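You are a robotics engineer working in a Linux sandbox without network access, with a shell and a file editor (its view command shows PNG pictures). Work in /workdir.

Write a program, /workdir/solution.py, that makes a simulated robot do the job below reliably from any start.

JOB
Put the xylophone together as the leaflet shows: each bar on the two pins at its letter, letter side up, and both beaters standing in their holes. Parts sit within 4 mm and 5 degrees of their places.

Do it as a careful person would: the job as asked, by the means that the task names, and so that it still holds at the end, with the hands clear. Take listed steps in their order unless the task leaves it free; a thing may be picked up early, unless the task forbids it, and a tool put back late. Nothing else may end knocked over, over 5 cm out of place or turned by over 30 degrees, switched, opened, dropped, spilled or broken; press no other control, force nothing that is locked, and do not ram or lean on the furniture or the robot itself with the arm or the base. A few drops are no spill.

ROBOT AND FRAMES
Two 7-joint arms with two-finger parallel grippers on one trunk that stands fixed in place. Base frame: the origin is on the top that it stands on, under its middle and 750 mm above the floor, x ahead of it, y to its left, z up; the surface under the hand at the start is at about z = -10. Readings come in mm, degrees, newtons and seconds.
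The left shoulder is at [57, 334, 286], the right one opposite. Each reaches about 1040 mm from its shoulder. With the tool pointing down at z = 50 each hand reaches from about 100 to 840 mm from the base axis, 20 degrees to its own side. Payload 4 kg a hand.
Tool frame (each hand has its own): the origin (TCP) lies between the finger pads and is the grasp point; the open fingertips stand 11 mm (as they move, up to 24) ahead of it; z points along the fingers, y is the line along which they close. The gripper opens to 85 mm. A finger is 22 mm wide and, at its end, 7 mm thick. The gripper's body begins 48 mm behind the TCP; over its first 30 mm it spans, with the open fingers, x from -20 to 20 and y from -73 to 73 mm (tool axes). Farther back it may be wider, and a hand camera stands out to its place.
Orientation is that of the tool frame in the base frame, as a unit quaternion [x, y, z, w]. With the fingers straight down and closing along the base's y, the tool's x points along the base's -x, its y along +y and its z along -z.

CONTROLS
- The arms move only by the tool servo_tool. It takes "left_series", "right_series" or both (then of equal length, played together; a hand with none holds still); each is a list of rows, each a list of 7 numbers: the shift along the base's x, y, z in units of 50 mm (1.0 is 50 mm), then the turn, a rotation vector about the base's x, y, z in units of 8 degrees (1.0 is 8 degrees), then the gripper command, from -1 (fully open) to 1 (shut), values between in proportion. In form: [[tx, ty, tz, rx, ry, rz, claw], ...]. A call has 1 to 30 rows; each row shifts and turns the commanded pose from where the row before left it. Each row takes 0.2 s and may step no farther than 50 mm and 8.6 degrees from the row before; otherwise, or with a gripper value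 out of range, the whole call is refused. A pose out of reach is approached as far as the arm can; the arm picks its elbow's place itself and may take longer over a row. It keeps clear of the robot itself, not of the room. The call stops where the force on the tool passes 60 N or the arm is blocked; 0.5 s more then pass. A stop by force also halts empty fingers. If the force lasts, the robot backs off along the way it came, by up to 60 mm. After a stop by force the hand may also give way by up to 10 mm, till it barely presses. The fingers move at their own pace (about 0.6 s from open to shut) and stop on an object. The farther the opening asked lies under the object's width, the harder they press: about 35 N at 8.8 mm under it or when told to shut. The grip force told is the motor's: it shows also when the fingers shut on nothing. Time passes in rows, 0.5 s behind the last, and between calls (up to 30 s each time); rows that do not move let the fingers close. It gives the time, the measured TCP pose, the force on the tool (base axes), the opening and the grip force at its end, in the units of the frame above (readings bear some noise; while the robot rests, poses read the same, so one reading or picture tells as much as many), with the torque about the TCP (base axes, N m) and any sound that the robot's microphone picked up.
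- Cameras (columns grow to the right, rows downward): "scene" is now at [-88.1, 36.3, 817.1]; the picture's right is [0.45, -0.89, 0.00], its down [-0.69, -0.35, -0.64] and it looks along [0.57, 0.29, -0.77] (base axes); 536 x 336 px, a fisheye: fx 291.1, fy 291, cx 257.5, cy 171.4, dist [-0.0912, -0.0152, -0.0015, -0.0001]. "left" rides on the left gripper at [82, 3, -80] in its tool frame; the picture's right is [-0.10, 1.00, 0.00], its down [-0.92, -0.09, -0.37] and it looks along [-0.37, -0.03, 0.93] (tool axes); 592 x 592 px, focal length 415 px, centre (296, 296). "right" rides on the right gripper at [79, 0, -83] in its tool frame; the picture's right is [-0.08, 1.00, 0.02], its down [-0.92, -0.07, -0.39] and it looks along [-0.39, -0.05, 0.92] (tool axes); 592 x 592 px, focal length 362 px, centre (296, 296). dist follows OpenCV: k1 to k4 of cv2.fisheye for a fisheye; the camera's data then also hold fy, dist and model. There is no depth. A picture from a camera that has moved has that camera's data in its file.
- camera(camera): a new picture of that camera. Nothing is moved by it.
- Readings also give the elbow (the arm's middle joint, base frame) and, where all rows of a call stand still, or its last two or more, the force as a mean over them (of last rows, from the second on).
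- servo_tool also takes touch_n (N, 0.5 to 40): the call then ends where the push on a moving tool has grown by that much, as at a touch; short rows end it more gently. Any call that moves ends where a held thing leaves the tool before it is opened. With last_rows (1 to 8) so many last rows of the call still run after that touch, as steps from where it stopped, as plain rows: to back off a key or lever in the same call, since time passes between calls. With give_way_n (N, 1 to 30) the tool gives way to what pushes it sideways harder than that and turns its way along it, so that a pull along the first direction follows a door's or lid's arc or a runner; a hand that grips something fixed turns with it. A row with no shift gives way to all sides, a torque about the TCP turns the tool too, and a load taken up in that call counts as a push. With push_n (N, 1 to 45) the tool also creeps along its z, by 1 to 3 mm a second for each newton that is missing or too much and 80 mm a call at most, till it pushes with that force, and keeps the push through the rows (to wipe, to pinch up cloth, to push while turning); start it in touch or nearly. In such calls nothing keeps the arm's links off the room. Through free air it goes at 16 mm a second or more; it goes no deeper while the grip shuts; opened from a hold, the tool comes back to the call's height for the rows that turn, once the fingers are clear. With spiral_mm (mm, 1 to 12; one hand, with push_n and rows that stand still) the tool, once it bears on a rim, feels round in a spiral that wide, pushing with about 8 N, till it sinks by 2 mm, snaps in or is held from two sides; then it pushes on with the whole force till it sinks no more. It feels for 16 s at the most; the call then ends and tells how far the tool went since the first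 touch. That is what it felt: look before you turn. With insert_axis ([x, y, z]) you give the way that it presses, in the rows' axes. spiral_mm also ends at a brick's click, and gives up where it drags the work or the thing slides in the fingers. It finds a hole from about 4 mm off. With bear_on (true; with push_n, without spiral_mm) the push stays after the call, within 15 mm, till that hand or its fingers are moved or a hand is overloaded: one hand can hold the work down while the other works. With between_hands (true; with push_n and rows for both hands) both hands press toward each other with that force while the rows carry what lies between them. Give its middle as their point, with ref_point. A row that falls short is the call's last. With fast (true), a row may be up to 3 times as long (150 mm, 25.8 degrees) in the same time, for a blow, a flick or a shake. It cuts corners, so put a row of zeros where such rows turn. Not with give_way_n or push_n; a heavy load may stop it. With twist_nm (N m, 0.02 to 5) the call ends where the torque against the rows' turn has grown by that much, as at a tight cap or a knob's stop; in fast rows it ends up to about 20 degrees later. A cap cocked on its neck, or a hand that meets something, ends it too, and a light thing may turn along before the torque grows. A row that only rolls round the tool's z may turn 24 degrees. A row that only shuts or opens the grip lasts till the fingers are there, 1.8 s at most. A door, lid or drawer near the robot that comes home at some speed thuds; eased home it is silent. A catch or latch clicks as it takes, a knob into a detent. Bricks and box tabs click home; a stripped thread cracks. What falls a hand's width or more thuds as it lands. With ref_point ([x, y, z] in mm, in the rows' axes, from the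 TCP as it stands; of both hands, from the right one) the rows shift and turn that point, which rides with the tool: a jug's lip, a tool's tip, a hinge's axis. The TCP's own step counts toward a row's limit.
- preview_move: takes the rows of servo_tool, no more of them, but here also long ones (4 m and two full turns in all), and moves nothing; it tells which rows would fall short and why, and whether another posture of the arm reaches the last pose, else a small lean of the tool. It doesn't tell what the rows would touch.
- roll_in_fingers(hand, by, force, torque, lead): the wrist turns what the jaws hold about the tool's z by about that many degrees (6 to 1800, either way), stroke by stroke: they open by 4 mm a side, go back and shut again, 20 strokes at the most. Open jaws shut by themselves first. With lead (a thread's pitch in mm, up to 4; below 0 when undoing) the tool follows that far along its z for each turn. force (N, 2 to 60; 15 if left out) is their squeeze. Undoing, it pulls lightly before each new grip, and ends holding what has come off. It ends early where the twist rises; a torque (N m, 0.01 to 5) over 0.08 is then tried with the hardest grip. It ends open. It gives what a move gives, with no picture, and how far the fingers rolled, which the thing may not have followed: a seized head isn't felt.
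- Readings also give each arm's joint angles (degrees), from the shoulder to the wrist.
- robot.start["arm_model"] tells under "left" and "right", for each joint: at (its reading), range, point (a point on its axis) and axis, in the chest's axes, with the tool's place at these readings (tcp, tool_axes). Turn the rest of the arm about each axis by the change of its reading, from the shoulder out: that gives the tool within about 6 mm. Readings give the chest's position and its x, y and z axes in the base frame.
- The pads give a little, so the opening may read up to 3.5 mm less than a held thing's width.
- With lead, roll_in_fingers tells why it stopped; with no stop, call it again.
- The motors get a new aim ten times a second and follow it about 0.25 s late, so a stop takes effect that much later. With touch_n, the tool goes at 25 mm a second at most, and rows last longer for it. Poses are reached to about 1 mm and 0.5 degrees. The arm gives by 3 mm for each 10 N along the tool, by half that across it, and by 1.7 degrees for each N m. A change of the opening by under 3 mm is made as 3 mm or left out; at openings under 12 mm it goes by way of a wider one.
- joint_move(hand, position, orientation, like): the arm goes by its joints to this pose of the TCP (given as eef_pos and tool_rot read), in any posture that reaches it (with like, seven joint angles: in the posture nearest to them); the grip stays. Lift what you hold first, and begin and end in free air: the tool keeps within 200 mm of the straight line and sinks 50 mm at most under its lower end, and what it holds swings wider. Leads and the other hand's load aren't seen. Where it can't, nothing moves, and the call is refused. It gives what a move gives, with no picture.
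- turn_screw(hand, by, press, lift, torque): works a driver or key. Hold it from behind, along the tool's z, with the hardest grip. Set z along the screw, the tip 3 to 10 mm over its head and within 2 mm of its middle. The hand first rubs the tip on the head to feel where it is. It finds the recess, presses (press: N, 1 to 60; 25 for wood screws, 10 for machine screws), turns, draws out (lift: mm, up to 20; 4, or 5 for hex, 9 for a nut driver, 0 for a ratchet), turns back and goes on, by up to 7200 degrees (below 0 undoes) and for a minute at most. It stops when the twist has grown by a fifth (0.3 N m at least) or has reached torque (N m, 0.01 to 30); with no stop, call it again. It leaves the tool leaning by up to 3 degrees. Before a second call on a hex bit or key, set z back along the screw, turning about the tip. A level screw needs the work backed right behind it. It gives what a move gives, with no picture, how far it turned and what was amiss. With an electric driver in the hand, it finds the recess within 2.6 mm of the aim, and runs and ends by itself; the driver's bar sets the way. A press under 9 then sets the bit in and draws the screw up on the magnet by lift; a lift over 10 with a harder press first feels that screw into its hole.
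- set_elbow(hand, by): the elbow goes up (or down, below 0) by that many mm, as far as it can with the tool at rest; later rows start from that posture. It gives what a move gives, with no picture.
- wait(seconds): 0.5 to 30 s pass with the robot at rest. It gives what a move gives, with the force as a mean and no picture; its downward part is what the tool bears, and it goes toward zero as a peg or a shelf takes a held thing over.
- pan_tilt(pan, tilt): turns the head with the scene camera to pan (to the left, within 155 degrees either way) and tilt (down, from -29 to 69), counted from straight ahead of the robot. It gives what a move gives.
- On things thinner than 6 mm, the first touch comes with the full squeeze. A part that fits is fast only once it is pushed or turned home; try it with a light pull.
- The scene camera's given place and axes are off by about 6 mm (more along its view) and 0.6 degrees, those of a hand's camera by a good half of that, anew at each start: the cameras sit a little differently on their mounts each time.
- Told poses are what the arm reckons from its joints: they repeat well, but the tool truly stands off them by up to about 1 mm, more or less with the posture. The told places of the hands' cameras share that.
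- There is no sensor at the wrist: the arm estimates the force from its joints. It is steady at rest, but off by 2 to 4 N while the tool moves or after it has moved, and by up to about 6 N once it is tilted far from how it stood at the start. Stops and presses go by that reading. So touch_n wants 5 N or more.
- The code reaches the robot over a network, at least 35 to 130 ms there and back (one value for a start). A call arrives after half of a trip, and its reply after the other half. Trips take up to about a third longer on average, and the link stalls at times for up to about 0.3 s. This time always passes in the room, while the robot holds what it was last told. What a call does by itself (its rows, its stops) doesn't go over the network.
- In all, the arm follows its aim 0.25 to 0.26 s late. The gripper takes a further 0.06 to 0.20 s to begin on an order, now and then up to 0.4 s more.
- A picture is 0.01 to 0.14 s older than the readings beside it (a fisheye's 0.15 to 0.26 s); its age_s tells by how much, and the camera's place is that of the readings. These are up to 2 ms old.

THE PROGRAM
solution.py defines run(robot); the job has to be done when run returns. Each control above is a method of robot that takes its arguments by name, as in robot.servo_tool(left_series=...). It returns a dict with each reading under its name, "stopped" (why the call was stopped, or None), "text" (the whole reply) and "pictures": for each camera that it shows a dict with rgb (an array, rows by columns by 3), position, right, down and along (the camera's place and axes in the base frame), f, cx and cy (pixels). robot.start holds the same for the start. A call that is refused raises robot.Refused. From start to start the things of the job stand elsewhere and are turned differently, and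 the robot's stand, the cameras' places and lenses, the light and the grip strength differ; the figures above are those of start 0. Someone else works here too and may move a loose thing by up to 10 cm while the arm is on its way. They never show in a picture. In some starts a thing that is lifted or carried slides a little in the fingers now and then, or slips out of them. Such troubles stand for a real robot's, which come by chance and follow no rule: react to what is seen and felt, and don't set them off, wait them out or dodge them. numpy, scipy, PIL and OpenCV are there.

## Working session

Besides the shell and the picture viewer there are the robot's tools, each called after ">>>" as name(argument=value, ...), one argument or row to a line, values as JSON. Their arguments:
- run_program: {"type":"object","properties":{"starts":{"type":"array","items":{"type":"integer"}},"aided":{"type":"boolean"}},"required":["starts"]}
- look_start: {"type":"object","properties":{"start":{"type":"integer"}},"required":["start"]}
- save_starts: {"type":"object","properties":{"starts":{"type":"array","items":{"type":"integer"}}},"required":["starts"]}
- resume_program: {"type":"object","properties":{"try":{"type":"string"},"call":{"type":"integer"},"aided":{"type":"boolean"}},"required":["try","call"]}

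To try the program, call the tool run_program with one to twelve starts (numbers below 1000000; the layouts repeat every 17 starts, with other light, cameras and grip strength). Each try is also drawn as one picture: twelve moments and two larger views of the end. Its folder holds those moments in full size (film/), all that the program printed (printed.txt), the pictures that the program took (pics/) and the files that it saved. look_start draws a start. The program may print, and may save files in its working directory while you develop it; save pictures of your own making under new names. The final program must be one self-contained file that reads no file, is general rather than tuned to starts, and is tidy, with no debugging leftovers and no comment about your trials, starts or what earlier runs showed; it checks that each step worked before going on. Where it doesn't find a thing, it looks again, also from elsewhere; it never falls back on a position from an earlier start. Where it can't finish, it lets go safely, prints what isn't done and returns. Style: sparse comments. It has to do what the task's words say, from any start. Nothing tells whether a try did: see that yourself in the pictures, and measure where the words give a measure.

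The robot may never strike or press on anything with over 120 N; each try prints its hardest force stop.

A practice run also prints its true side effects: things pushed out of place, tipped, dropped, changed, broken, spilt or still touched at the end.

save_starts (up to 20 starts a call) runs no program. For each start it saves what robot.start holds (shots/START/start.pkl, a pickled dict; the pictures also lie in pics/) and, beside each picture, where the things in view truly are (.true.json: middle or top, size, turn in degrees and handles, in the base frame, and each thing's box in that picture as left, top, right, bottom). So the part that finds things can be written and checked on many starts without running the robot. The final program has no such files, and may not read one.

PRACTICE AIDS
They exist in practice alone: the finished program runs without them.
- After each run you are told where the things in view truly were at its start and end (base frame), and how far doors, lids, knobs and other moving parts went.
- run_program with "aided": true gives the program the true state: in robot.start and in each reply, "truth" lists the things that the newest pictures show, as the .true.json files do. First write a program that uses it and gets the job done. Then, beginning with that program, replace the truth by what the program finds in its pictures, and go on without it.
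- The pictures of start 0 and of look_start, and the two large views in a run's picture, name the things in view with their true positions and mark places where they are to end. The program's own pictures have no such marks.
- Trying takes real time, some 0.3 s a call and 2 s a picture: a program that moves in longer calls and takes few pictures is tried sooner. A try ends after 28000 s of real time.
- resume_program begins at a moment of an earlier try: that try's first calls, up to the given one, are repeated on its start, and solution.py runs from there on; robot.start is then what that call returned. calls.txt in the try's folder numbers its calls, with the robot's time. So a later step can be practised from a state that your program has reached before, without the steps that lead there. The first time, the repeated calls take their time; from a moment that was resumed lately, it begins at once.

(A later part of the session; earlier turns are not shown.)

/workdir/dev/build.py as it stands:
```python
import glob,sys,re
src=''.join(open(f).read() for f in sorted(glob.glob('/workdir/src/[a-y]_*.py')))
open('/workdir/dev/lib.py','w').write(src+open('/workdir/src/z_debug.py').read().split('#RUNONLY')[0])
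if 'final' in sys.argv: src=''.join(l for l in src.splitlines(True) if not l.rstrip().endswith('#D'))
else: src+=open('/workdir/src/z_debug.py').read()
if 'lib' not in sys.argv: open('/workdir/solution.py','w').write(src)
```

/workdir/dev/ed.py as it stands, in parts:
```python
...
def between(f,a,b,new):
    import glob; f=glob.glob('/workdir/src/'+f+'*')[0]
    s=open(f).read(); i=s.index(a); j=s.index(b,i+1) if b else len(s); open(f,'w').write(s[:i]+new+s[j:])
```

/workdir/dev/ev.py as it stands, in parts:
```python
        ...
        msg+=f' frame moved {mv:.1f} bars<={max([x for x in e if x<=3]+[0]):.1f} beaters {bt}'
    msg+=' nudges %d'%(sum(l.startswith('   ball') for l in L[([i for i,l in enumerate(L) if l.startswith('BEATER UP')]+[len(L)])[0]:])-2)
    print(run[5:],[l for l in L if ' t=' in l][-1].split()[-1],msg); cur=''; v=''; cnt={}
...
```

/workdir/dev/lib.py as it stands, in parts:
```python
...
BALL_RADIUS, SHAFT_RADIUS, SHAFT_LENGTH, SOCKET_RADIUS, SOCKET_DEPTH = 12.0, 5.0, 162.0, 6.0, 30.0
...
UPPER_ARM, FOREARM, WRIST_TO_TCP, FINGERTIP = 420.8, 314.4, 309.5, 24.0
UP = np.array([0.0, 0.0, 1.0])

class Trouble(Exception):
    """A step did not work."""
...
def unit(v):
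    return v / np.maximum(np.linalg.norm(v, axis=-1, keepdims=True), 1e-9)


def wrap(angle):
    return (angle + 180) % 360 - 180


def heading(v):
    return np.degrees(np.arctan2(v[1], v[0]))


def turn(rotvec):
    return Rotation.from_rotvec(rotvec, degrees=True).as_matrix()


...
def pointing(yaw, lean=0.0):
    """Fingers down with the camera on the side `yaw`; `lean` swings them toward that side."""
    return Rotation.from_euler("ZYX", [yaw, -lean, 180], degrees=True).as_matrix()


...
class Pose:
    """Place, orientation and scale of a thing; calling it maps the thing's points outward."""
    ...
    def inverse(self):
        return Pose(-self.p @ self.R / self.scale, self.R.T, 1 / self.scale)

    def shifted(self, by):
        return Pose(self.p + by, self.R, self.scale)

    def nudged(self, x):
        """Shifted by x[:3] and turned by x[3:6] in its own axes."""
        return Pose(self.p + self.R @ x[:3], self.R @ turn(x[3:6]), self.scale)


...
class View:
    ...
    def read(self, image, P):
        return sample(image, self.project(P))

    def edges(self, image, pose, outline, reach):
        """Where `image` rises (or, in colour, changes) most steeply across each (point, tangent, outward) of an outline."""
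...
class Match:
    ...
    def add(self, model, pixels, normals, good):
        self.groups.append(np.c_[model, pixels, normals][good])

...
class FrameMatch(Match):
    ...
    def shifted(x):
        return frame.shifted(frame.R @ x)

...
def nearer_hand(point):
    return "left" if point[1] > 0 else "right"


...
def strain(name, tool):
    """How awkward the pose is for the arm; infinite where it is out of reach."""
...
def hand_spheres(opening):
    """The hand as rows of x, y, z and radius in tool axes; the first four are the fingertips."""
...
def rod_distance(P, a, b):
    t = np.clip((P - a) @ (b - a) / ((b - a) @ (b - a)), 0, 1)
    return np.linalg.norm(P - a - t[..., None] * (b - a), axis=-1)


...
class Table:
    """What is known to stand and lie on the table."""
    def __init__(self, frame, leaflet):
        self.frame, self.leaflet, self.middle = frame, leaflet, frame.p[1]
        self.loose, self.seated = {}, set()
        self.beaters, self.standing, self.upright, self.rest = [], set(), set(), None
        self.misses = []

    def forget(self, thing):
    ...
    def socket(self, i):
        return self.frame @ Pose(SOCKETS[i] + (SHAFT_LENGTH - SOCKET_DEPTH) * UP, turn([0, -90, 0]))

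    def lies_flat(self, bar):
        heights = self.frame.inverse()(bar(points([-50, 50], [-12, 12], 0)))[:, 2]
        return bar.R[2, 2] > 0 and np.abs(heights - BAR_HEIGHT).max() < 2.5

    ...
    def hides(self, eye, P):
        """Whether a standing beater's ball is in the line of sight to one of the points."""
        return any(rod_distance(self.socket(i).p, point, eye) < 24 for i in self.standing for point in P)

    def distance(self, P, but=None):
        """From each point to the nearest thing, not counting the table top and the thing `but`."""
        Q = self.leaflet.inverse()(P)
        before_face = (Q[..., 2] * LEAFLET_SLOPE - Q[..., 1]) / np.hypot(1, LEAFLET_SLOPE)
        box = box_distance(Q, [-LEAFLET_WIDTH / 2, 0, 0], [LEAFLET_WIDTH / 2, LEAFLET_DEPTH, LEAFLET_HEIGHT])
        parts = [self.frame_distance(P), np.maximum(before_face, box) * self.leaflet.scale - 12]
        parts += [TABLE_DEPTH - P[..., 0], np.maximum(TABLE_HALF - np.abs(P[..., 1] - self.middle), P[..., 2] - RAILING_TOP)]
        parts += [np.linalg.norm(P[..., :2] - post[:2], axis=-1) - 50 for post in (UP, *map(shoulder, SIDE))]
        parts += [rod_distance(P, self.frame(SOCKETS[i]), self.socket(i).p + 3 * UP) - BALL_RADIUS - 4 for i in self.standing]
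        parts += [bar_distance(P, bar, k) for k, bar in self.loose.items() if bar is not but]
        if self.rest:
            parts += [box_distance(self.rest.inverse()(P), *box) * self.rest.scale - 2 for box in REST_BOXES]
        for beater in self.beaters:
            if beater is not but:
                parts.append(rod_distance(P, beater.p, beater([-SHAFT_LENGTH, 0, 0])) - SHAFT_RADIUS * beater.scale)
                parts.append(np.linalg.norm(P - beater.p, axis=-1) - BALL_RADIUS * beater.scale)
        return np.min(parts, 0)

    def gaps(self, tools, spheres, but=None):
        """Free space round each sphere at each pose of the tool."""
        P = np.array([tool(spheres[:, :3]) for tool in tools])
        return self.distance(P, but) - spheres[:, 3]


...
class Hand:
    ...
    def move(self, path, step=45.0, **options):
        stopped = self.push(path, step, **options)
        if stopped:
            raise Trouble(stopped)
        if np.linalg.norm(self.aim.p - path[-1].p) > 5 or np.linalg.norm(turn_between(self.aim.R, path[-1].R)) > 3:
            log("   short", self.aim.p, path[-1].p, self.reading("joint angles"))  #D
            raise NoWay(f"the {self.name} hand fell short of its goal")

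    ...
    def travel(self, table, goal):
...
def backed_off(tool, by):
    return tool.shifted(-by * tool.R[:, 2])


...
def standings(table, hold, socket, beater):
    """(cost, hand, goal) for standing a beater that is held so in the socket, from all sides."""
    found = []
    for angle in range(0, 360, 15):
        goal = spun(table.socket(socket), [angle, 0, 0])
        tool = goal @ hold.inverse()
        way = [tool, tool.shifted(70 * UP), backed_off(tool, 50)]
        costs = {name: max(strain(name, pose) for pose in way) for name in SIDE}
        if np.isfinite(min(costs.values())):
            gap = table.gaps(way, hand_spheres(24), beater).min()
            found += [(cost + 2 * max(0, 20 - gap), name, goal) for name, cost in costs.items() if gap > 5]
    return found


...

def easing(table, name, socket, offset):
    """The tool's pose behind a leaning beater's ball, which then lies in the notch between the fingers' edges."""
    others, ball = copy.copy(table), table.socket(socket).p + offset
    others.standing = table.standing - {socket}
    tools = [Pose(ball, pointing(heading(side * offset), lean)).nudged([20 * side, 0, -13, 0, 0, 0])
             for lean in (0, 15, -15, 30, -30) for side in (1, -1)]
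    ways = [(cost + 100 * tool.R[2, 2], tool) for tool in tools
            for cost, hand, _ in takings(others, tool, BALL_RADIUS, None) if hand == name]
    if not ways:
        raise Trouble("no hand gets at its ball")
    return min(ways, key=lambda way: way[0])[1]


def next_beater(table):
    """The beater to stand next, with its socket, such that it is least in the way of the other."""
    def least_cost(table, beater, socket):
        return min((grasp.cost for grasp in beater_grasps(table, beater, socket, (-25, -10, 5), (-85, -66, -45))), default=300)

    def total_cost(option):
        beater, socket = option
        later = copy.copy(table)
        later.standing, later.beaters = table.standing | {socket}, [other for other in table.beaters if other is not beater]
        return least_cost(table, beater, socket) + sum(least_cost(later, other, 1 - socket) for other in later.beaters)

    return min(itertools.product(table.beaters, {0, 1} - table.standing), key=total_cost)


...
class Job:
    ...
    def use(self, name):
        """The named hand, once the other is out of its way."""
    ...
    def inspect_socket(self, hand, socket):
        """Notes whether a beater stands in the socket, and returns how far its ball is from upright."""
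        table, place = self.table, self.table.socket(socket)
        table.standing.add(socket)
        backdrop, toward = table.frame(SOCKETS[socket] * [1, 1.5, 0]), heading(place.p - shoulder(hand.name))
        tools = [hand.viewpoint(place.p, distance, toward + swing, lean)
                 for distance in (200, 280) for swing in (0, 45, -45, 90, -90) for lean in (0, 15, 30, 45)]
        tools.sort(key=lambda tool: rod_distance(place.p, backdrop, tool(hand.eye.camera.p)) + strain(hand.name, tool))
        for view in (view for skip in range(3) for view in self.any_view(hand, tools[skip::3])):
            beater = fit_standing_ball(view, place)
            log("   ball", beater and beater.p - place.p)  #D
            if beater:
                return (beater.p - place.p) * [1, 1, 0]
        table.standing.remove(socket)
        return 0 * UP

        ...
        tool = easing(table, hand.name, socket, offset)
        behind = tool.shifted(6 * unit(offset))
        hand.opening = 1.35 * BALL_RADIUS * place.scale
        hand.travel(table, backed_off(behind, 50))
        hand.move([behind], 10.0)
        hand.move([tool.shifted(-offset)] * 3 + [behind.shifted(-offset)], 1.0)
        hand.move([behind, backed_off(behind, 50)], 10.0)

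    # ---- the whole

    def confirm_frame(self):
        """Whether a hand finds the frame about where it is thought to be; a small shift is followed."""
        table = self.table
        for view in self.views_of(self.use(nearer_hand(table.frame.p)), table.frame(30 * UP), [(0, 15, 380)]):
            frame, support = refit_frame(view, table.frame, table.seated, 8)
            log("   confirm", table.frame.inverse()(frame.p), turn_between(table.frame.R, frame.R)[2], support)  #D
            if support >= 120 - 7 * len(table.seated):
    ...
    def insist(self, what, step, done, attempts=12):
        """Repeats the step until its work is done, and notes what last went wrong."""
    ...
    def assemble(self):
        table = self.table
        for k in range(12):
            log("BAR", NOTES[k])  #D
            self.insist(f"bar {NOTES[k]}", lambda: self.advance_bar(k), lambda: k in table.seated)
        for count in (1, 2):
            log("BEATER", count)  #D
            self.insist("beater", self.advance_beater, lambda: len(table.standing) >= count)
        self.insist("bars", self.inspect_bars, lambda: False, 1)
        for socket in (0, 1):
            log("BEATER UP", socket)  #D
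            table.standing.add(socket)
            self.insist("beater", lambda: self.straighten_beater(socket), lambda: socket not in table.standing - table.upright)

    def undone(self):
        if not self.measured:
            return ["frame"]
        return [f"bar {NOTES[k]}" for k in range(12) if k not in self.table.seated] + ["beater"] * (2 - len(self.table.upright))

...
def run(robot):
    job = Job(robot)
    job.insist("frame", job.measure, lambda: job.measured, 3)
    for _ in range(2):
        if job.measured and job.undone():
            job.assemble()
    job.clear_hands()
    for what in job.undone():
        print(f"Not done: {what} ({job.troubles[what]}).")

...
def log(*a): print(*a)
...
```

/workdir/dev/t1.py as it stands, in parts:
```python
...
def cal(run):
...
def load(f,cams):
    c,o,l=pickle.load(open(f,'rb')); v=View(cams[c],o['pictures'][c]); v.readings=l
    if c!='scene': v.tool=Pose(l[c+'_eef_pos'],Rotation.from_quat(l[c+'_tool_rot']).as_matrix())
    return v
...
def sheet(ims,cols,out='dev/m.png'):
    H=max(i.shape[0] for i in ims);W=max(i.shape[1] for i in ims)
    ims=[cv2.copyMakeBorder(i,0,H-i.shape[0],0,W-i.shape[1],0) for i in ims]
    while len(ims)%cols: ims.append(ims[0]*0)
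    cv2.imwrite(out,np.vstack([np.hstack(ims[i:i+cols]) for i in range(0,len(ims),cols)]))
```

>>> run_program(
  starts=[54,55,56],
  aided=true,
)

```text
start 54: the program ran to its end; ended at 682 s after 489 calls; force stops 0; side effects: none; picture: runs/025_start54/film.png
truly, at the start (base frame, mm): xylophone frame middle [277.0, -99.0, 27.0], turned -75.0 degrees; low c note bar middle [361.0, -593.0, -2.0], turned 108.0 degrees; low d note bar middle [337.0, -426.0, -2.0], turned -87.0 degrees; low e note bar middle [237.0, 255.0, -2.0], turned 77.0 degrees; low f note bar middle [340.0, 432.0, -2.0], turned -88.0 degrees; low g note bar middle [270.0, -475.0, -2.0], turned 92.0 degrees; low a note bar middle [226.0, -547.0, -2.0], turned 102.0 degrees; low h note bar middle [169.0, 203.0, -2.0], turned -87.0 degrees; high c note bar middle [263.0, -383.0, -2.0], turned 102.0 degrees; high d note bar middle [240.0, 161.0, -2.0], turned 94.0 degrees; high e note bar middle [253.0, 342.0, -2.0], turned -92.0 degrees; high f note bar middle [376.0, 234.0, -2.0], turned 4.0 degrees; high g note bar middle [550.0, 184.0, -2.0], turned 83.0 degrees; beater middle [515.0, -448.0, 10.0], turned -4.0 degrees; beater middle [561.0, -455.0, 0.0], turned -20.0 degrees; leaflet middle [597.0, -136.0, 114.0], turned -85.0 degrees
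truly, at the end (base frame, mm): xylophone frame middle [277.0, -99.0, 27.0], turned -75.0 degrees; low c note bar middle [234.0, 92.0, 42.0], turned 105.0 degrees; low d note bar middle [243.0, 57.0, 42.0], turned -74.0 degrees; low e note bar middle [253.0, 24.0, 42.0], turned 106.0 degrees; low f note bar middle [262.0, -12.0, 42.0], turned -75.0 degrees; low g note bar middle [272.0, -45.0, 42.0], turned 106.0 degrees; low a note bar middle [281.0, -80.0, 42.0], turned 105.0 degrees; low h note bar middle [290.0, -114.0, 42.0], turned -74.0 degrees; high c note bar middle [301.0, -149.0, 42.0], turned 105.0 degrees; high d note bar middle [309.0, -183.0, 42.0], turned 105.0 degrees; high e note bar middle [319.0, -219.0, 42.0], turned -75.0 degrees; high f note bar middle [329.0, -252.0, 42.0], turned -75.0 degrees; high g note bar middle [339.0, -286.0, 42.0], turned 106.0 degrees; beater middle [416.0, -202.0, 105.0], turned -49.0 degrees; beater middle [436.0, -263.0, 105.0], turned 114.0 degrees

start 55: the program ran to its end; ended at 716 s after 498 calls; force stops 0; side effects: none; picture: runs/025_start55/film.png
truly, at the start (base frame, mm): xylophone frame middle [259.0, -175.0, 29.0], turned 89.0 degrees; low c note bar middle [212.0, 263.0, 2.0], turned -92.0 degrees; low d note bar middle [304.0, -563.0, 2.0], turned 105.0 degrees; low e note bar middle [262.0, 199.0, 2.0], turned 87.0 degrees; low f note bar middle [480.0, 290.0, 2.0], turned 68.0 degrees; low g note bar middle [147.0, -681.0, 2.0], turned -23.0 degrees; low a note bar middle [255.0, -439.0, 2.0], turned 92.0 degrees; low h note bar middle [312.0, -612.0, 2.0], turned 99.0 degrees; high c note bar middle [173.0, 139.0, 2.0], turned -73.0 degrees; high d note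 bar middle [393.0, 137.0, 2.0], turned 7.0 degrees; high e note bar middle [504.0, 104.0, 2.0], turned 50.0 degrees; high f note bar middle [285.0, 85.0, 2.0], turned -88.0 degrees; high g note bar middle [264.0, -492.0, 2.0], turned 94.0 degrees; beater middle [485.0, -539.0, 4.0], turned 17.0 degrees; beater middle [524.0, -518.0, 14.0], turned 33.0 degrees; beater rest middle [520.0, -497.0, 5.0], turned -57.0 degrees
truly, at the end (base frame, mm): xylophone frame middle [259.0, -175.0, 29.0], turned 89.0 degrees; low c note bar middle [247.0, -357.0, 43.0], turned -91.0 degrees; low d note bar middle [247.0, -325.0, 43.0], turned 89.0 degrees; low e note bar middle [249.0, -291.0, 43.0], turned 89.0 degrees; low f note bar middle [247.0, -257.0, 43.0], turned 89.0 degrees; low g note bar middle [249.0, -224.0, 43.0], turned 90.0 degrees; low a note bar middle [250.0, -191.0, 43.0], turned 89.0 degrees; low h note bar middle [251.0, -157.0, 43.0], turned 89.0 degrees; high c note bar middle [252.0, -125.0, 43.0], turned -91.0 degrees; high d note bar middle [252.0, -91.0, 43.0], turned 89.0 degrees; high e note bar middle [253.0, -58.0, 43.0], turned 88.0 degrees; high f note bar middle [253.0, -24.0, 43.0], turned -90.0 degrees; high g note bar middle [253.0, 9.0, 43.0], turned 90.0 degrees; beater middle [160.0, -44.0, 102.0], turned 6.0 degrees; beater middle [161.0, 14.0, 102.0], turned 158.0 degrees

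start 56: the program ran to its end; ended at 700 s after 540 calls; force stops 1, the hardest at 60 N; side effects: none; picture: runs/025_start56/film.png
truly, at the start (base frame, mm): xylophone frame middle [257.0, -107.0, 32.0], turned -86.0 degrees; low c note bar middle [200.0, 208.0, 6.0], turned 88.0 degrees; low d note bar middle [218.0, -432.0, 6.0], turned -83.0 degrees; low e note bar middle [165.0, -607.0, 6.0], turned 87.0 degrees; low f note bar middle [339.0, 214.0, 6.0], turned -176.0 degrees; low g note bar middle [567.0, 147.0, 6.0], turned 80.0 degrees; low a note bar middle [282.0, -376.0, 6.0], turned 99.0 degrees; low h note bar middle [275.0, -547.0, 6.0], turned -102.0 degrees; high c note bar middle [234.0, -499.0, 6.0], turned 78.0 degrees; high d note bar middle [286.0, 327.0, 6.0], turned 112.0 degrees; high e note bar middle [272.0, 409.0, 6.0], turned 67.0 degrees; high f note bar middle [170.0, 144.0, 6.0], turned 94.0 degrees; high g note bar middle [204.0, 263.0, 6.0], turned 89.0 degrees; beater middle [423.0, -504.0, 18.0], turned 18.0 degrees; beater middle [470.0, -492.0, 8.0], turned -159.0 degrees; leaflet middle [545.0, -149.0, 126.0], turned -71.0 degrees
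truly, at the end (base frame, mm): xylophone frame middle [257.0, -107.0, 32.0], turned -86.0 degrees; low c note bar middle [254.0, 71.0, 46.0], turned 94.0 degrees; low d note bar middle [257.0, 38.0, 46.0], turned -86.0 degrees; low e note bar middle [258.0, 6.0, 46.0], turned 95.0 degrees; low f note bar middle [260.0, -26.0, 46.0], turned 94.0 degrees; low g note bar middle [262.0, -58.0, 46.0], turned 94.0 degrees; low a note bar middle [265.0, -91.0, 46.0], turned 94.0 degrees; low h note bar middle [267.0, -123.0, 46.0], turned -86.0 degrees; high c note bar middle [270.0, -155.0, 46.0], turned 94.0 degrees; high d note bar middle [271.0, -186.0, 46.0], turned 95.0 degrees; high e note bar middle [274.0, -219.0, 46.0], turned 92.0 degrees; high f note bar middle [276.0, -251.0, 46.0], turned 94.0 degrees; high g note bar middle [278.0, -283.0, 46.0], turned 94.0 degrees; beater middle [364.0, -223.0, 103.0], turned 103.0 degrees; beater middle [366.0, -279.0, 103.0], turned 85.0 degrees
```

```bash
cd /workdir; python3 dev/ev.py | cut -c1-150
```

```text
025_start54 t=678]  frame moved 1.2 bars<=2.0 beaters [(0.9, 0), (2.5, 1)] nudges 8
    BEATER UP 0 v096 short [ 417.7 -241. 203.9] [ 416.42 -241.69 196.68] [ 11.8 14.9 -2.7 109.9 1.2 54.8 73.2]
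    BEATER UP 0 v096 TROUBLE the right hand fell short of its goal
    BEATER UP 0 v099 short [ 421.4 -241.7 215.3] [ 416.54 -241.63 196.68] [ 12.9 13.7 -1.7 109. 1.6 55.7 72.7]
    BEATER UP 0 v099 TROUBLE the right hand fell short of its goal
    BEATER UP 0 v101 !! 634.40 stopped in row 3 (right hand): the held thing left the tool; the commanded pose is now the
025_start55 t=706]  frame moved 0.6 bars<=2.4 beaters [(1.3, 0), (1.0, 0)] nudges 3
    BAR F v032 TROUBLE it is not between the jaws
    BAR F v040 STRAY (([457.87, 212.76, 2.03]), ([-25.45, -0.01, 0.77]))
025_start56 t=696]  frame moved 0.7 bars<=2.0 beaters [(1.5, 0), (1.3, 0)] nudges 10
    BEATER UP 0 v099 short [ 351.2 -247.3 202.1] [ 348.63 -249.36 195.31] [ 18.6 26.6 -16.9 102.8 20.2 80.4 16.3]
    BEATER UP 0 v099 TROUBLE the right hand fell short of its goal
    BEATER UP 0 v102 short [ 348.2 -252.8 200. ] [ 345.93 -253.72 191.78] [ 18.8 15.2 -6.9 112.8 12. 64.4 28. ]
    BEATER UP 0 v102 TROUBLE the right hand fell short of its goal
   x4 BEATER UP 0 v108 short [ 350.3 -247.9 202.6] [ 348.36 -249.37 195.31] [ 20.9 26. -13.6 103.2 19.2 79.8 17. ]
   x4 BEATER UP 0 v108 TROUBLE the right hand fell short of its goal
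    BEATER UP 0 v117 !! 653.10 stopped in row 6 (right hand): the force on the tool passed its limit at 60 N (the reading
    BEATER UP 0 v117 TROUBLE stopped in row 6 (right hand): the force on the tool passed its limit at 60 N (the readings 
```

```bash
cd /workdir && for r in 54 56; do awk '/BEATER UP 0/{f=1} f' runs/025_start$r/log.txt | grep -v "beater fit\|scene" | head -44 | cut -c1-110 | tr '\n' '|' | sed 's/  */ /g'; grep "   ball" runs/025_start$r/log.txt | head -2; echo; done; python3 - <<'EOF'
import sys; sys.path.insert(0,'dev')
from t1 import *
ims=[]
for r,ns in (('025_start54',(96,98)),('025_start56',(99,101))):
    F,cams,L=cal('runs/'+r)
    vs=[load(f'runs/{r}/v{n:03d}.pkl',cams) for n in ns]; print(vs[1].readings['right_wrist_force'],vs[1].readings['right_ft_torque'],vs[1].readings['right_finger_gap'],vs[1].tool.R.T, [vs[1].tool.inverse()(Table(F,L).socket(i).p) for i in (0,1)])
    ims+=[v.rgb[...,::-1].astype(np.uint8) for v in vs]
sheet(ims,2)
EOF
```

```text
BEATER UP 0| [v092 right t=531]| ball [-1.55 5.17 0.04]| [v093 right t=552]| ball [ -5.14 -13.04 0.05]| [v094 right t=572]| ball [12.74 -0.88 0.05]| [v095 right t=587]| ball [-4.31 3.42 0.03]| [v096 right t=610]| ball [ -0.38 -12.66 0.05]| short [ 417.7 -241. 203.9] [ 416.42 -241.69 196.68] [ 11.8 14.9 -2.7 109.9 1.2 54.8 73.2]|TROUBLE the right hand fell short of its goal| [v098 right t=617]| [v099 right t=625]| ball [ -0.34 -12.6 0.04]| short [ 421.4 -241.7 215.3] [ 416.54 -241.63 196.68] [ 12.9 13.7 -1.7 109. 1.6 55.7 72.7]|TROUBLE the right hand fell short of its goal| [v101 right t=632]| !! 634.40 stopped in row 3 (right hand): the held thing left the tool; the commanded pose is now the measur| [v102 right t=640]| ball [ -0.26 -12.71 0.04]| [v103 right t=658]| ball [2.31 2.27 0.04]|BEATER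 UP 1| [v104 right t=660]| ball [-10.77 -7.51 0.04]| [v105 right t=678]| ball [2.98 0.06 0.05]|cpu 20.35 rss 484|   ball [-1.33  5.23  0.04]
   ball [-2.31 11.39  0.03]

BEATER UP 0| [v098 right t=554]| ball [ 7.59 -10.07 0.02]| [v099 right t=568]| ball [ -6.36 -11.25 0.03]| short [ 351.2 -247.3 202.1] [ 348.63 -249.36 195.31] [ 18.6 26.6 -16.9 102.8 20.2 80.4 16.3]|TROUBLE the right hand fell short of its goal| [v101 right t=575]| [v102 right t=582]| ball [ -6.42 -11.21 0.04]| short [ 348.2 -252.8 200. ] [ 345.93 -253.72 191.78] [ 18.8 15.2 -6.9 112.8 12. 64.4 28. ]|TROUBLE the right hand fell short of its goal| [v104 right t=588]| [v105 right t=594]| ball [ -6.48 -11.15 0.03]| short [ 347.8 -252.4 199.4] [ 345.75 -253.59 191.78] [ 21.5 15. -3.5 113.1 11.1 64.1 29. ]|TROUBLE the right hand fell short of its goal| [v107 right t=601]| [v108 right t=607]| ball [ -6.51 -11.32 0.04]| short [ 350.3 -247.9 202.6] [ 348.36 -249.37 195.31] [ 20.9 26. -13.6 103.2 19.2 79.8 17. ]|TROUBLE the right hand fell short of its goal| [v110 right t=613]| [v111 right t=620]| ball [ -6.37 -11.29 0.03]| short [ 350.5 -247.6 202.2] [ 348.63 -249.41 195.31] [ 22.8 25.8 -11.2 103.2 18.6 79.3 18.3]|TROUBLE the right hand fell short of its goal| [v113 right t=626]| [v114 right t=633]| ball [ -6.47 -11.36 0.03]| short [ 350.9 -247.8 202.2] [ 348.45 -249.44 195.31] [ 22.6 26.1 -11.4 102.9 18.7 79.7 18.4]|TROUBLE the right hand fell short of its goal| [v116 right t=640]| [v117 right t=647]| ball [ -6.33 -11.1 0.02]| !! 653.10 stopped in row 6 (right hand): the force on the tool passed its limit at 60 N (the readings are f|TROUBLE stopped in row 6 (right hand): the force on the tool passed its limit at 60 N (the readings are from a| [v119 right t=653]| [v120 right t=660]| ball [ -6.43 -11. 0.03]| [v121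 right t=679]| ball [0.49 0.83 0.03]|BEATER UP 1| [v122 right t=680]|   ball [  7.76 -10.5    0.03]
   ball [-11.12   9.91   0.02]

[-1.2, 0.7, 15.4] [0.01, -0.01, 0.01] 22.9 [[ 0.03  1.   -0.  ]
 [ 1.   -0.03  0.01]
 [ 0.01 -0.   -1.  ]] [array([37.99, -1.47, 20.11]), array([-22.19,  17.09,  20.43])]
[2.0, 5.8, 16.3] [-0.48, 0.04, 0.4] 15.2 [[ 0.43  0.75 -0.5 ]
 [ 0.87 -0.49  0.01]
 [-0.24 -0.44 -0.87]] [array([37.14, -1.45, 10.91]), array([-3.89, 29.91, 34.93])]
```

View /workdir/dev/m.png

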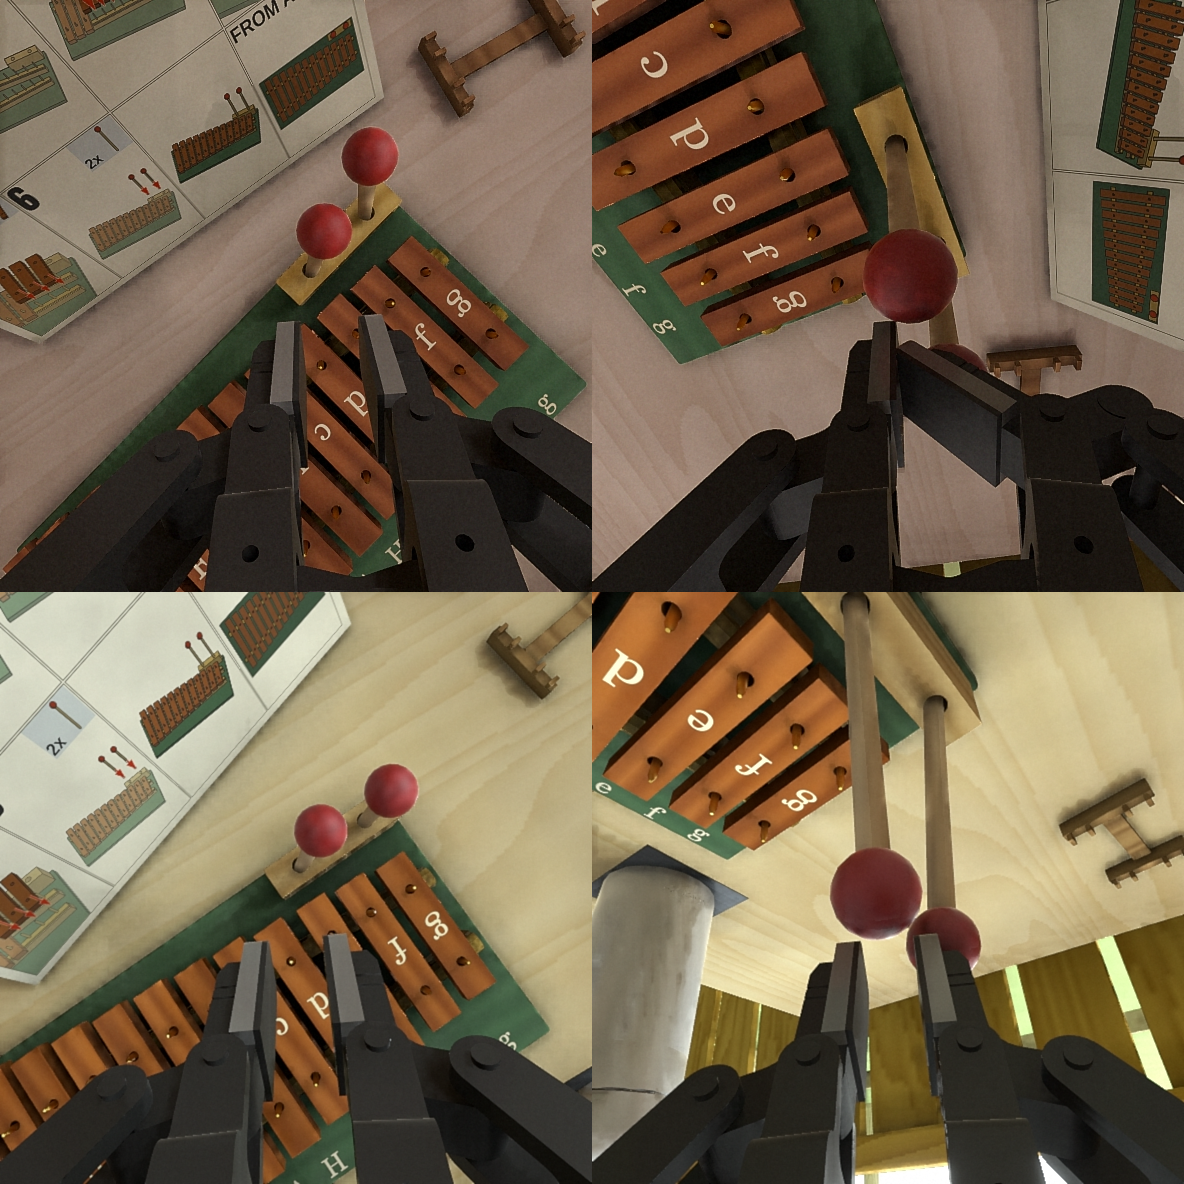

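```bash
cd /workdir && cat > /tmp/e.py <<'EOF'
import sys; sys.path.insert(0,'dev'); from ed import *
sub('f_','''        self.misses = []
''','''        self.offsets, self.misses = np.zeros((2, 3)), []
''')
sub('f_','''    def lies_flat(self''','''    def ball(self, i):
        return self.socket(i).p + self.offsets[i]

    def lies_flat(self''')
sub('f_','self.socket(i).p + 3 * UP) - BALL_RADIUS - 4 for','self.ball(i)) - BALL_RADIUS * self.frame.scale for')
sub('f_','rod_distance(self.socket(i).p, point, eye) < 24','rod_distance(self.ball(i), point, eye) < 22')
sub('h_','found += [(cost + 2 * max(0, 20 - gap), name, goal) for name, cost in costs.items() if gap > 5]','found += [(cost + 2 * max(0, 23 - gap), name, goal) for name, cost in costs.items() if gap > 7]')
between('h_','def easing','def next_beater','''def easing(table, name, socket):
    """The tool's pose behind a leaning beater's ball, and the push that brings the ball nearest to the middle."""
    others, ways = copy.copy(table), []
    others.standing = table.standing - {socket}
    for askew, lean, side in itertools.product((0, 12, -12, 35, -35, 55, -55, 75, -75), (0, 15, -15, 30, -30), (1, -1)):
        back = np.cos(np.radians(askew)) * turn(askew * UP) @ table.offsets[socket]
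        run_up = 5 * unit(back)
        tool = Pose(table.ball(socket) + run_up, pointing(heading(side * back), lean)).nudged([20 * side, 0, -13, 0, 0, 0])
        way = [backed_off(tool, by) for by in range(0, 51, 5)]
        gap = others.gaps(way, hand_spheres(NOTCH)).min()
        cost = max(strain(name, way[0]), strain(name, way[-1])) + 2 * abs(askew) + 0.4 * abs(lean) + 3 * max(0, 8 - gap)
        if gap > 3 and np.isfinite(cost):
            ways.append((cost, tool, -back - run_up))
    if not ways:
        raise Trouble("no hand gets at its ball")
    log("   easing", min(way[0] for way in ways))  #D
    return min(ways, key=lambda way: way[0])[1:]


''')
sub('a_','UP = np.array','NOTCH = 1.35 * BALL_RADIUS\nUP = np.array')
sub('i_','''"""Notes whether a beater stands in the socket, and returns how far its ball is from upright."""''','''"""Notes whether a beater stands in the socket, and how far its ball is from upright."""''')
between('i_','''                return (beater.p - place.p) * [1, 1, 0]''','    # ---- the whole','''                table.offsets[socket] = (beater.p - place.p) * [1, 1, 0]
                if np.linalg.norm(table.offsets[socket]) < 4.5:
                    table.upright.add(socket)
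                return
        table.standing.remove(socket)

    def straighten_beater(self):
        """Eases a leaning beater's ball back over its socket, in the notch between the fingers' edges."""
        table = self.table
        socket = min(table.standing - table.upright)
        hand = self.use(nearer_hand(table.ball(socket)))
        self.inspect_socket(hand, socket)
        if socket in table.standing - table.upright:
            tool, push = easing(table, hand.name, socket)
            hand.opening = NOTCH * table.frame.scale
            hand.travel(table, backed_off(tool, 50))
            hand.move([tool], 5.0, touch_n=8)
            hand.move([tool.shifted(push)] * 3 + [tool.shifted(push - 6 * unit(push))], 1.0)
            hand.move([tool, backed_off(tool, 50)], 10.0)

''')
between('i_','''        for count in (1, 2):''','    def undone','''        for count in (1, 2):
            log("BEATER", count)  #D
            self.insist("beater", self.advance_beater, lambda: len(table.standing) >= count)
            self.insist("beater", self.straighten_beater, lambda: table.standing == table.upright)

    def inspect(self):
        table = self.table
        log("BEATER UP")  #D
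        self.insist("bars", self.inspect_bars, lambda: False, 1)
        table.standing, table.upright = {0, 1}, set()
        self.insist("beater", self.straighten_beater, lambda: table.standing == table.upright)

''')
sub('i_','''            job.assemble()
''','''            job.assemble()
            job.inspect()
''')
EOF
python3 /tmp/e.py && python3 dev/build.py && python3 - <<'EOF'
s=open('dev/ev.py').read(); i=s.index("    msg+=' nudges"); j=s.index('\n',i)
open('dev/ev.py','w').write(s[:i]+"""    msg+=' nudges '+' '.join((l.split()[-1].split('.')[0]+'>' if 'easing' in l else '-' if 'None' in l else '%.0f'%np.linalg.norm(np.array(l[9:-1].split(),float))) if l[0]==' ' else '|' for l in L if l.startswith(('   ball','   easing','BEATER')))"""+s[j:])
import sys; sys.path.insert(0,'dev')
from t1 import *
F,cams,L=cal('runs/025_start56'); tb=Table(F,L); tb.seated=set(range(12)); tb.standing={0,1}; lib.log=lambda *a:None
for other in (0,4,13):
    out=[]
    for a in (0,15,30,45,60,90):
        tb.offsets[0]=F.R@[other,0,0]; tb.offsets[1]=F.R@turn(a*UP)@[-13,0,0]
        try: t,p=easing(tb,'right',1); out.append((a,round(wrap(heading(-p)-heading(tb.offsets[1]))),round(np.degrees(np.arccos(-t.R[2,2])))))
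        except Trouble: out.append((a,None))
    print(other,out)
EOF
```

```text
0 [(0, 55, 0), (15, 35, 0), (30, 0, 30), (45, 0, 0), (60, 0, 0), (90, 0, 0)]
4 [(0, 55, 30), (15, 35, 30), (30, 12, 30), (45, 0, 0), (60, 0, 0), (90, 0, 0)]
13 [(0, 75, 0), (15, 55, 0), (30, 35, 0), (45, 0, 30), (60, 0, 0), (90, 0, 0)]
```

>>> run_program(
  starts=[56,57,58],
  aided=true,
)

```text
start 56: the program ran to its end; ended at 643 s after 483 calls; force stops 0; side effects: none; picture: runs/026_start56/film.png
truly, at the start (base frame, mm): xylophone frame middle [257.0, -107.0, 32.0], turned -86.0 degrees; low c note bar middle [200.0, 208.0, 6.0], turned 88.0 degrees; low d note bar middle [218.0, -432.0, 6.0], turned -83.0 degrees; low e note bar middle [165.0, -607.0, 6.0], turned 87.0 degrees; low f note bar middle [339.0, 214.0, 6.0], turned -176.0 degrees; low g note bar middle [567.0, 147.0, 6.0], turned 80.0 degrees; low a note bar middle [282.0, -376.0, 6.0], turned 99.0 degrees; low h note bar middle [275.0, -547.0, 6.0], turned -102.0 degrees; high c note bar middle [234.0, -499.0, 6.0], turned 78.0 degrees; high d note bar middle [286.0, 327.0, 6.0], turned 112.0 degrees; high e note bar middle [272.0, 409.0, 6.0], turned 67.0 degrees; high f note bar middle [170.0, 144.0, 6.0], turned 94.0 degrees; high g note bar middle [204.0, 263.0, 6.0], turned 89.0 degrees; beater middle [423.0, -504.0, 18.0], turned 18.0 degrees; beater middle [470.0, -492.0, 8.0], turned -159.0 degrees; leaflet middle [545.0, -149.0, 126.0], turned -71.0 degrees
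truly, at the end (base frame, mm): xylophone frame middle [257.0, -107.0, 32.0], turned -86.0 degrees; low c note bar middle [253.0, 70.0, 46.0], turned 94.0 degrees; low d note bar middle [255.0, 39.0, 46.0], turned -87.0 degrees; low e note bar middle [258.0, 6.0, 46.0], turned 93.0 degrees; low f note bar middle [261.0, -25.0, 46.0], turned 94.0 degrees; low g note bar middle [263.0, -58.0, 46.0], turned 94.0 degrees; low a note bar middle [266.0, -90.0, 46.0], turned 93.0 degrees; low h note bar middle [267.0, -121.0, 46.0], turned -86.0 degrees; high c note bar middle [270.0, -155.0, 46.0], turned 94.0 degrees; high d note bar middle [272.0, -186.0, 46.0], turned 94.0 degrees; high e note bar middle [274.0, -219.0, 46.0], turned 93.0 degrees; high f note bar middle [277.0, -252.0, 46.0], turned 94.0 degrees; high g note bar middle [278.0, -283.0, 46.0], turned 95.0 degrees; beater middle [363.0, -224.0, 103.0], turned 102.0 degrees; beater middle [368.0, -280.0, 103.0], turned 82.0 degrees

start 57: the program ran to its end; ended at 966 s after 673 calls; force stops 0; side effects: none; picture: runs/026_start57/film.png
truly, at the start (base frame, mm): xylophone frame middle [305.0, -132.0, 33.0], turned 90.0 degrees; low c note bar middle [186.0, -552.0, 6.0], turned 72.0 degrees; low d note bar middle [248.0, -502.0, 6.0], turned -94.0 degrees; low e note bar middle [268.0, 173.0, 6.0], turned 89.0 degrees; low f note bar middle [256.0, 126.0, 6.0], turned 90.0 degrees; low g note bar middle [227.0, 243.0, 6.0], turned -94.0 degrees; low a note bar middle [226.0, -400.0, 6.0], turned -86.0 degrees; low h note bar middle [329.0, -642.0, 6.0], turned 78.0 degrees; high c note bar middle [273.0, 306.0, 6.0], turned -81.0 degrees; high d note bar middle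 [523.0, 179.0, 6.0], turned 172.0 degrees; high e note bar middle [251.0, -456.0, 6.0], turned 87.0 degrees; high f note bar middle [413.0, 189.0, 6.0], turned -14.0 degrees; high g note bar middle [233.0, 402.0, 6.0], turned -78.0 degrees; beater middle [405.0, -480.0, 18.0], turned -20.0 degrees; beater middle [447.0, -500.0, 18.0], turned 160.0 degrees; leaflet middle [552.0, -158.0, 130.0], turned -91.0 degrees
truly, at the end (base frame, mm): xylophone frame middle [305.0, -132.0, 33.0], turned 90.0 degrees; low c note bar middle [297.0, -321.0, 48.0], turned 90.0 degrees; low d note bar middle [297.0, -287.0, 48.0], turned -90.0 degrees; low e note bar middle [296.0, -253.0, 48.0], turned 90.0 degrees; low f note bar middle [297.0, -218.0, 48.0], turned 90.0 degrees; low g note bar middle [297.0, -183.0, 48.0], turned -90.0 degrees; low a note bar middle [297.0, -150.0, 48.0], turned -90.0 degrees; low h note bar middle [296.0, -115.0, 48.0], turned 91.0 degrees; high c note bar middle [296.0, -81.0, 48.0], turned -90.0 degrees; high d note bar middle [296.0, -46.0, 48.0], turned 89.0 degrees; high e note bar middle [295.0, -12.0, 48.0], turned 89.0 degrees; high f note bar middle [296.0, 23.0, 48.0], turned -90.0 degrees; high g note bar middle [297.0, 57.0, 48.0], turned -90.0 degrees; beater middle [202.0, 0.0, 109.0], turned -36.0 degrees; beater middle [200.0, 60.0, 109.0], turned 128.0 degrees

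start 58: the program ran to its end; ended at 627 s after 486 calls; force stops 0; side effects: none; picture: runs/026_start58/film.png
truly, at the start (base frame, mm): xylophone frame middle [328.0, 99.0, 33.0], turned -98.0 degrees; low c note bar middle [243.0, 550.0, 6.0], turned -64.0 degrees; low d note bar middle [218.0, -333.0, 6.0], turned 89.0 degrees; low e note bar middle [229.0, -209.0, 6.0], turned 98.0 degrees; low f note bar middle [435.0, 428.0, 6.0], turned 3.0 degrees; low g note bar middle [271.0, -277.0, 6.0], turned -85.0 degrees; low a note bar middle [261.0, 421.0, 6.0], turned 82.0 degrees; low h note bar middle [298.0, 482.0, 6.0], turned -103.0 degrees; high c note bar middle [274.0, 362.0, 6.0], turned -94.0 degrees; high d note bar middle [163.0, -423.0, 6.0], turned 58.0 degrees; high e note bar middle [553.0, 374.0, 6.0], turned -6.0 degrees; high g note bar middle [123.0, -152.0, 6.0], turned -95.0 degrees; beater middle [429.0, -266.0, 18.0], turned 114.0 degrees; beater middle [462.0, -295.0, 8.0], turned -53.0 degrees; beater rest middle [408.0, -312.0, 10.0], turned -119.0 degrees; leaflet middle [589.0, 49.0, 139.0], turned -91.0 degrees
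truly, at the end (base frame, mm): xylophone frame middle [328.0, 99.0, 33.0], turned -98.0 degrees; low c note bar middle [360.0, 277.0, 47.0], turned -97.0 degrees; low d note bar middle [356.0, 244.0, 47.0], turned 82.0 degrees; low e note bar middle [353.0, 212.0, 47.0], turned 82.0 degrees; low f note bar middle [347.0, 180.0, 47.0], turned 82.0 degrees; low g note bar middle [342.0, 147.0, 47.0], turned -97.0 degrees; low a note bar middle [338.0, 115.0, 47.0], turned 82.0 degrees; low h note bar middle [335.0, 82.0, 47.0], turned -98.0 degrees; high c note bar middle [330.0, 50.0, 47.0], turned -97.0 degrees; high d note bar middle [325.0, 17.0, 47.0], turned 83.0 degrees; high e note bar middle [320.0, -16.0, 47.0], turned -96.0 degrees; high f note bar middle [317.0, -48.0, 47.0], turned -98.0 degrees; high g note bar middle [313.0, -81.0, 47.0], turned -98.0 degrees; beater middle [403.0, -95.0, 105.0], turned -89.0 degrees; beater middle [409.0, -39.0, 105.0], turned -45.0 degrees
```

```bash
cd /workdir; python3 dev/ev.py | cut -c1-190
```

```text
026_start56 t=638]  frame moved 0.7 bars<=2.2 beaters [(0.8, 0), (1.5, 0)] nudges | 5 5 0> 12 0> 1 | 1 | 0 1
    BAR E v026 TROUBLE it is not between the jaws
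    BAR E v034 STRAY (([ 76.27, -641.3 , 5.42]), ([-2.33, 0.02, 0.54]))
026_start57 t=960]  frame moved 0.3 bars<=1.5 beaters [(1.0, 0), (1.3, 0)] nudges | 7 6 0> 12 0> 11 0> 1 | 1 | 1 1
    BAR D v022 TROUBLE it is not between the jaws
    BAR D v030 STRAY (([ 164.47, -502.82, 5.58]), ([-3.16, 0.04, -0.48]))
    BAR E v037 !! 226.70 stopped in row 10 (right hand): the held thing left the tool; the commanded pose is now th
    BAR E v037 TROUBLE stopped in row 10 (right hand): the held thing left the tool; the commanded pose is now the 
    BAR E v045 STRAY (([283.91, 105.04, 14.31]), ([-179.73, -0.83, 124.96]))
    BAR E v048 handover 25.2 [-3.4 2.8 0.5] [0.3 0.6 1.1]
    BAR H v072 !! 480.90 stopped in row 4 (right hand): the held thing left the tool; the commanded pose is now the
    BAR H v072 TROUBLE stopped in row 4 (right hand): the held thing left the tool; the commanded pose is now the m
    BAR H v074 !! 481.80 stopped in row 1 (right hand): the held thing left the tool; the commanded pose is now the
    BAR H v080 STRAY (([ 329.41, -644.39, 5.71]), ([165.13, -0.01, 1.05]))
    BAR c v088 !! 556.50 stopped in row 3 (right hand): the held thing left the tool; the commanded pose is now the
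    BAR c v088 TROUBLE stopped in row 3 (right hand): the held thing left the tool; the commanded pose is now the m
    BAR c v096 STRAY (([274.1, 304.3, 4.9]), ([-170.36, 0.31, 0.9 ]))
026_start58 t=622]  frame moved 0.3 bars<=2.0 beaters [(1.0, 0), (1.1, 0)] nudges | 13 12 0> 1 | 11 11 0> 2 | 0 2
    BAR H v050 TROUBLE it is not between the jaws
    BAR H v058 STRAY (([282.8 , 416.83, 6.68]), ([168. , -0.07, -2.17]))
```

>>> run_program(
  starts=[59,60,61],
  aided=true,
)

```text
start 59: the program ran to its end; ended at 1039 s after 753 calls; force stops 0; side effects: none; picture: runs/027_start59/film.png
truly, at the start (base frame, mm): xylophone frame middle [249.0, 89.0, 33.0], turned 83.0 degrees; low c note bar middle [217.0, -430.0, 6.0], turned -69.0 degrees; low d note bar middle [440.0, 512.0, 6.0], turned -90.0 degrees; low e note bar middle [236.0, -344.0, 6.0], turned -90.0 degrees; low f note bar middle [244.0, -290.0, 6.0], turned -95.0 degrees; low g note bar middle [349.0, 459.0, 6.0], turned -103.0 degrees; low a note bar middle [289.0, 345.0, 6.0], turned -98.0 degrees; low h note bar middle [617.0, 287.0, 6.0], turned -128.0 degrees; high d note bar middle [154.0, -183.0, 6.0], turned -87.0 degrees; high e note bar middle [272.0, 395.0, 6.0], turned -96.0 degrees; high f note bar middle [470.0, 389.0, 6.0], turned -178.0 degrees; high g note bar middle [264.0, -240.0, 6.0], turned 91.0 degrees; beater middle [411.0, -313.0, 18.0], turned 23.0 degrees; beater middle [454.0, -300.0, 18.0], turned 23.0 degrees; leaflet middle [556.0, 21.0, 123.0], turned -91.0 degrees; beater rest middle [432.0, -306.0, 10.0], turned -67.0 degrees
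truly, at the end (base frame, mm): xylophone frame middle [249.0, 89.0, 33.0], turned 83.0 degrees; low c note bar middle [216.0, -95.0, 48.0], turned -97.0 degrees; low d note bar middle [222.0, -60.0, 48.0], turned -97.0 degrees; low e note bar middle [225.0, -27.0, 48.0], turned -98.0 degrees; low f note bar middle [229.0, 7.0, 48.0], turned -97.0 degrees; low g note bar middle [235.0, 39.0, 48.0], turned -97.0 degrees; low a note bar middle [239.0, 73.0, 48.0], turned -97.0 degrees; low h note bar middle [242.0, 107.0, 48.0], turned -97.0 degrees; high c note bar middle [247.0, 141.0, 48.0], turned -97.0 degrees; high d note bar middle [251.0, 174.0, 48.0], turned -97.0 degrees; high e note bar middle [255.0, 207.0, 48.0], turned -98.0 degrees; high f note bar middle [258.0, 240.0, 48.0], turned -98.0 degrees; high g note bar middle [265.0, 274.0, 48.0], turned 81.0 degrees; beater middle [171.0, 290.0, 107.0], turned -30.0 degrees; beater middle [165.0, 230.0, 107.0], turned 166.0 degrees

start 60: the program ran to its end; ended at 597 s after 453 calls; force stops 0; side effects: none; picture: runs/027_start60/film.png
truly, at the start (base frame, mm): xylophone frame middle [264.0, -89.0, 24.0], turned 91.0 degrees; low c note bar middle [354.0, -631.0, -2.0], turned -90.0 degrees; low d note bar middle [189.0, -490.0, -2.0], turned 92.0 degrees; low e note bar middle [286.0, 272.0, -2.0], turned 84.0 degrees; low f note bar middle [288.0, 324.0, -2.0], turned 91.0 degrees; low g note bar middle [230.0, 161.0, -2.0], turned -85.0 degrees; low a note bar middle [241.0, 217.0, -2.0], turned 92.0 degrees; low h note bar middle [217.0, -550.0, -2.0], turned 82.0 degrees; high c note bar middle [236.0, 404.0, -2.0], turned 107.0 degrees; high d note bar middle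 [372.0, -324.0, -2.0], turned -73.0 degrees; high e note bar middle [284.0, -427.0, -2.0], turned 93.0 degrees; high f note bar middle [422.0, 148.0, -2.0], turned 18.0 degrees; high g note bar middle [566.0, 239.0, -2.0], turned 130.0 degrees; beater middle [435.0, -465.0, 9.0], turned 4.0 degrees; beater middle [477.0, -466.0, 9.0], turned 4.0 degrees; leaflet middle [593.0, -119.0, 123.0], turned -98.0 degrees
truly, at the end (base frame, mm): xylophone frame middle [264.0, -89.0, 24.0], turned 91.0 degrees; low c note bar middle [259.0, -263.0, 37.0], turned -89.0 degrees; low d note bar middle [259.0, -231.0, 37.0], turned 91.0 degrees; low e note bar middle [258.0, -200.0, 37.0], turned 92.0 degrees; low f note bar middle [256.0, -168.0, 37.0], turned 91.0 degrees; low g note bar middle [257.0, -137.0, 37.0], turned -89.0 degrees; low a note bar middle [257.0, -105.0, 37.0], turned 92.0 degrees; low h note bar middle [255.0, -74.0, 37.0], turned 92.0 degrees; high c note bar middle [255.0, -42.0, 37.0], turned 91.0 degrees; high d note bar middle [253.0, -11.0, 37.0], turned -89.0 degrees; high e note bar middle [253.0, 21.0, 37.0], turned 93.0 degrees; high f note bar middle [253.0, 52.0, 37.0], turned 92.0 degrees; high g note bar middle [251.0, 84.0, 37.0], turned 91.0 degrees; beater middle [165.0, 84.0, 93.0], turned -5.0 degrees; beater middle [166.0, 30.0, 93.0], turned 173.0 degrees

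start 61: the program ran to its end; ended at 841 s after 556 calls; force stops 0; side effects: none; picture: runs/027_start61/film.png
truly, at the start (base frame, mm): xylophone frame middle [296.0, 142.0, 25.0], turned -86.0 degrees; low c note bar middle [119.0, 551.0, -2.0], turned -80.0 degrees; low d note bar middle [174.0, -397.0, -2.0], turned -88.0 degrees; low e note bar middle [187.0, 404.0, -2.0], turned 99.0 degrees; low f note bar middle [276.0, -128.0, -2.0], turned -80.0 degrees; low g note bar middle [284.0, -306.0, -2.0], turned 96.0 degrees; low a note bar middle [229.0, 505.0, -2.0], turned 90.0 degrees; low h note bar middle [382.0, 437.0, -2.0], turned -51.0 degrees; high c note bar middle [291.0, -180.0, -2.0], turned 98.0 degrees; high d note bar middle [106.0, -211.0, -2.0], turned 76.0 degrees; high e note bar middle [219.0, 458.0, -2.0], turned -84.0 degrees; high f note bar middle [527.0, 535.0, -2.0], turned 145.0 degrees; high g note bar middle [126.0, 643.0, -2.0], turned -99.0 degrees; beater middle [435.0, -193.0, 10.0], turned -12.0 degrees; beater middle [477.0, -206.0, 10.0], turned 168.0 degrees; leaflet middle [589.0, 164.0, 126.0], turned -92.0 degrees
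truly, at the end (base frame, mm): xylophone frame middle [296.0, 142.0, 25.0], turned -86.0 degrees; low c note bar middle [291.0, 322.0, 38.0], turned -86.0 degrees; low d note bar middle [294.0, 289.0, 38.0], turned -85.0 degrees; low e note bar middle [297.0, 256.0, 38.0], turned 94.0 degrees; low f note bar middle [299.0, 225.0, 38.0], turned -86.0 degrees; low g note bar middle [302.0, 192.0, 38.0], turned 95.0 degrees; low a note bar middle [304.0, 160.0, 38.0], turned 95.0 degrees; low h note bar middle [307.0, 127.0, 38.0], turned -85.0 degrees; high c note bar middle [309.0, 95.0, 38.0], turned 94.0 degrees; high d note bar middle [311.0, 62.0, 38.0], turned -86.0 degrees; high e note bar middle [314.0, 29.0, 38.0], turned -85.0 degrees; high f note bar middle [317.0, -3.0, 38.0], turned 95.0 degrees; high g note bar middle [320.0, -36.0, 38.0], turned -87.0 degrees; beater middle [403.0, 25.0, 96.0], turned -121.0 degrees; beater middle [407.0, -30.0, 96.0], turned 122.0 degrees
```

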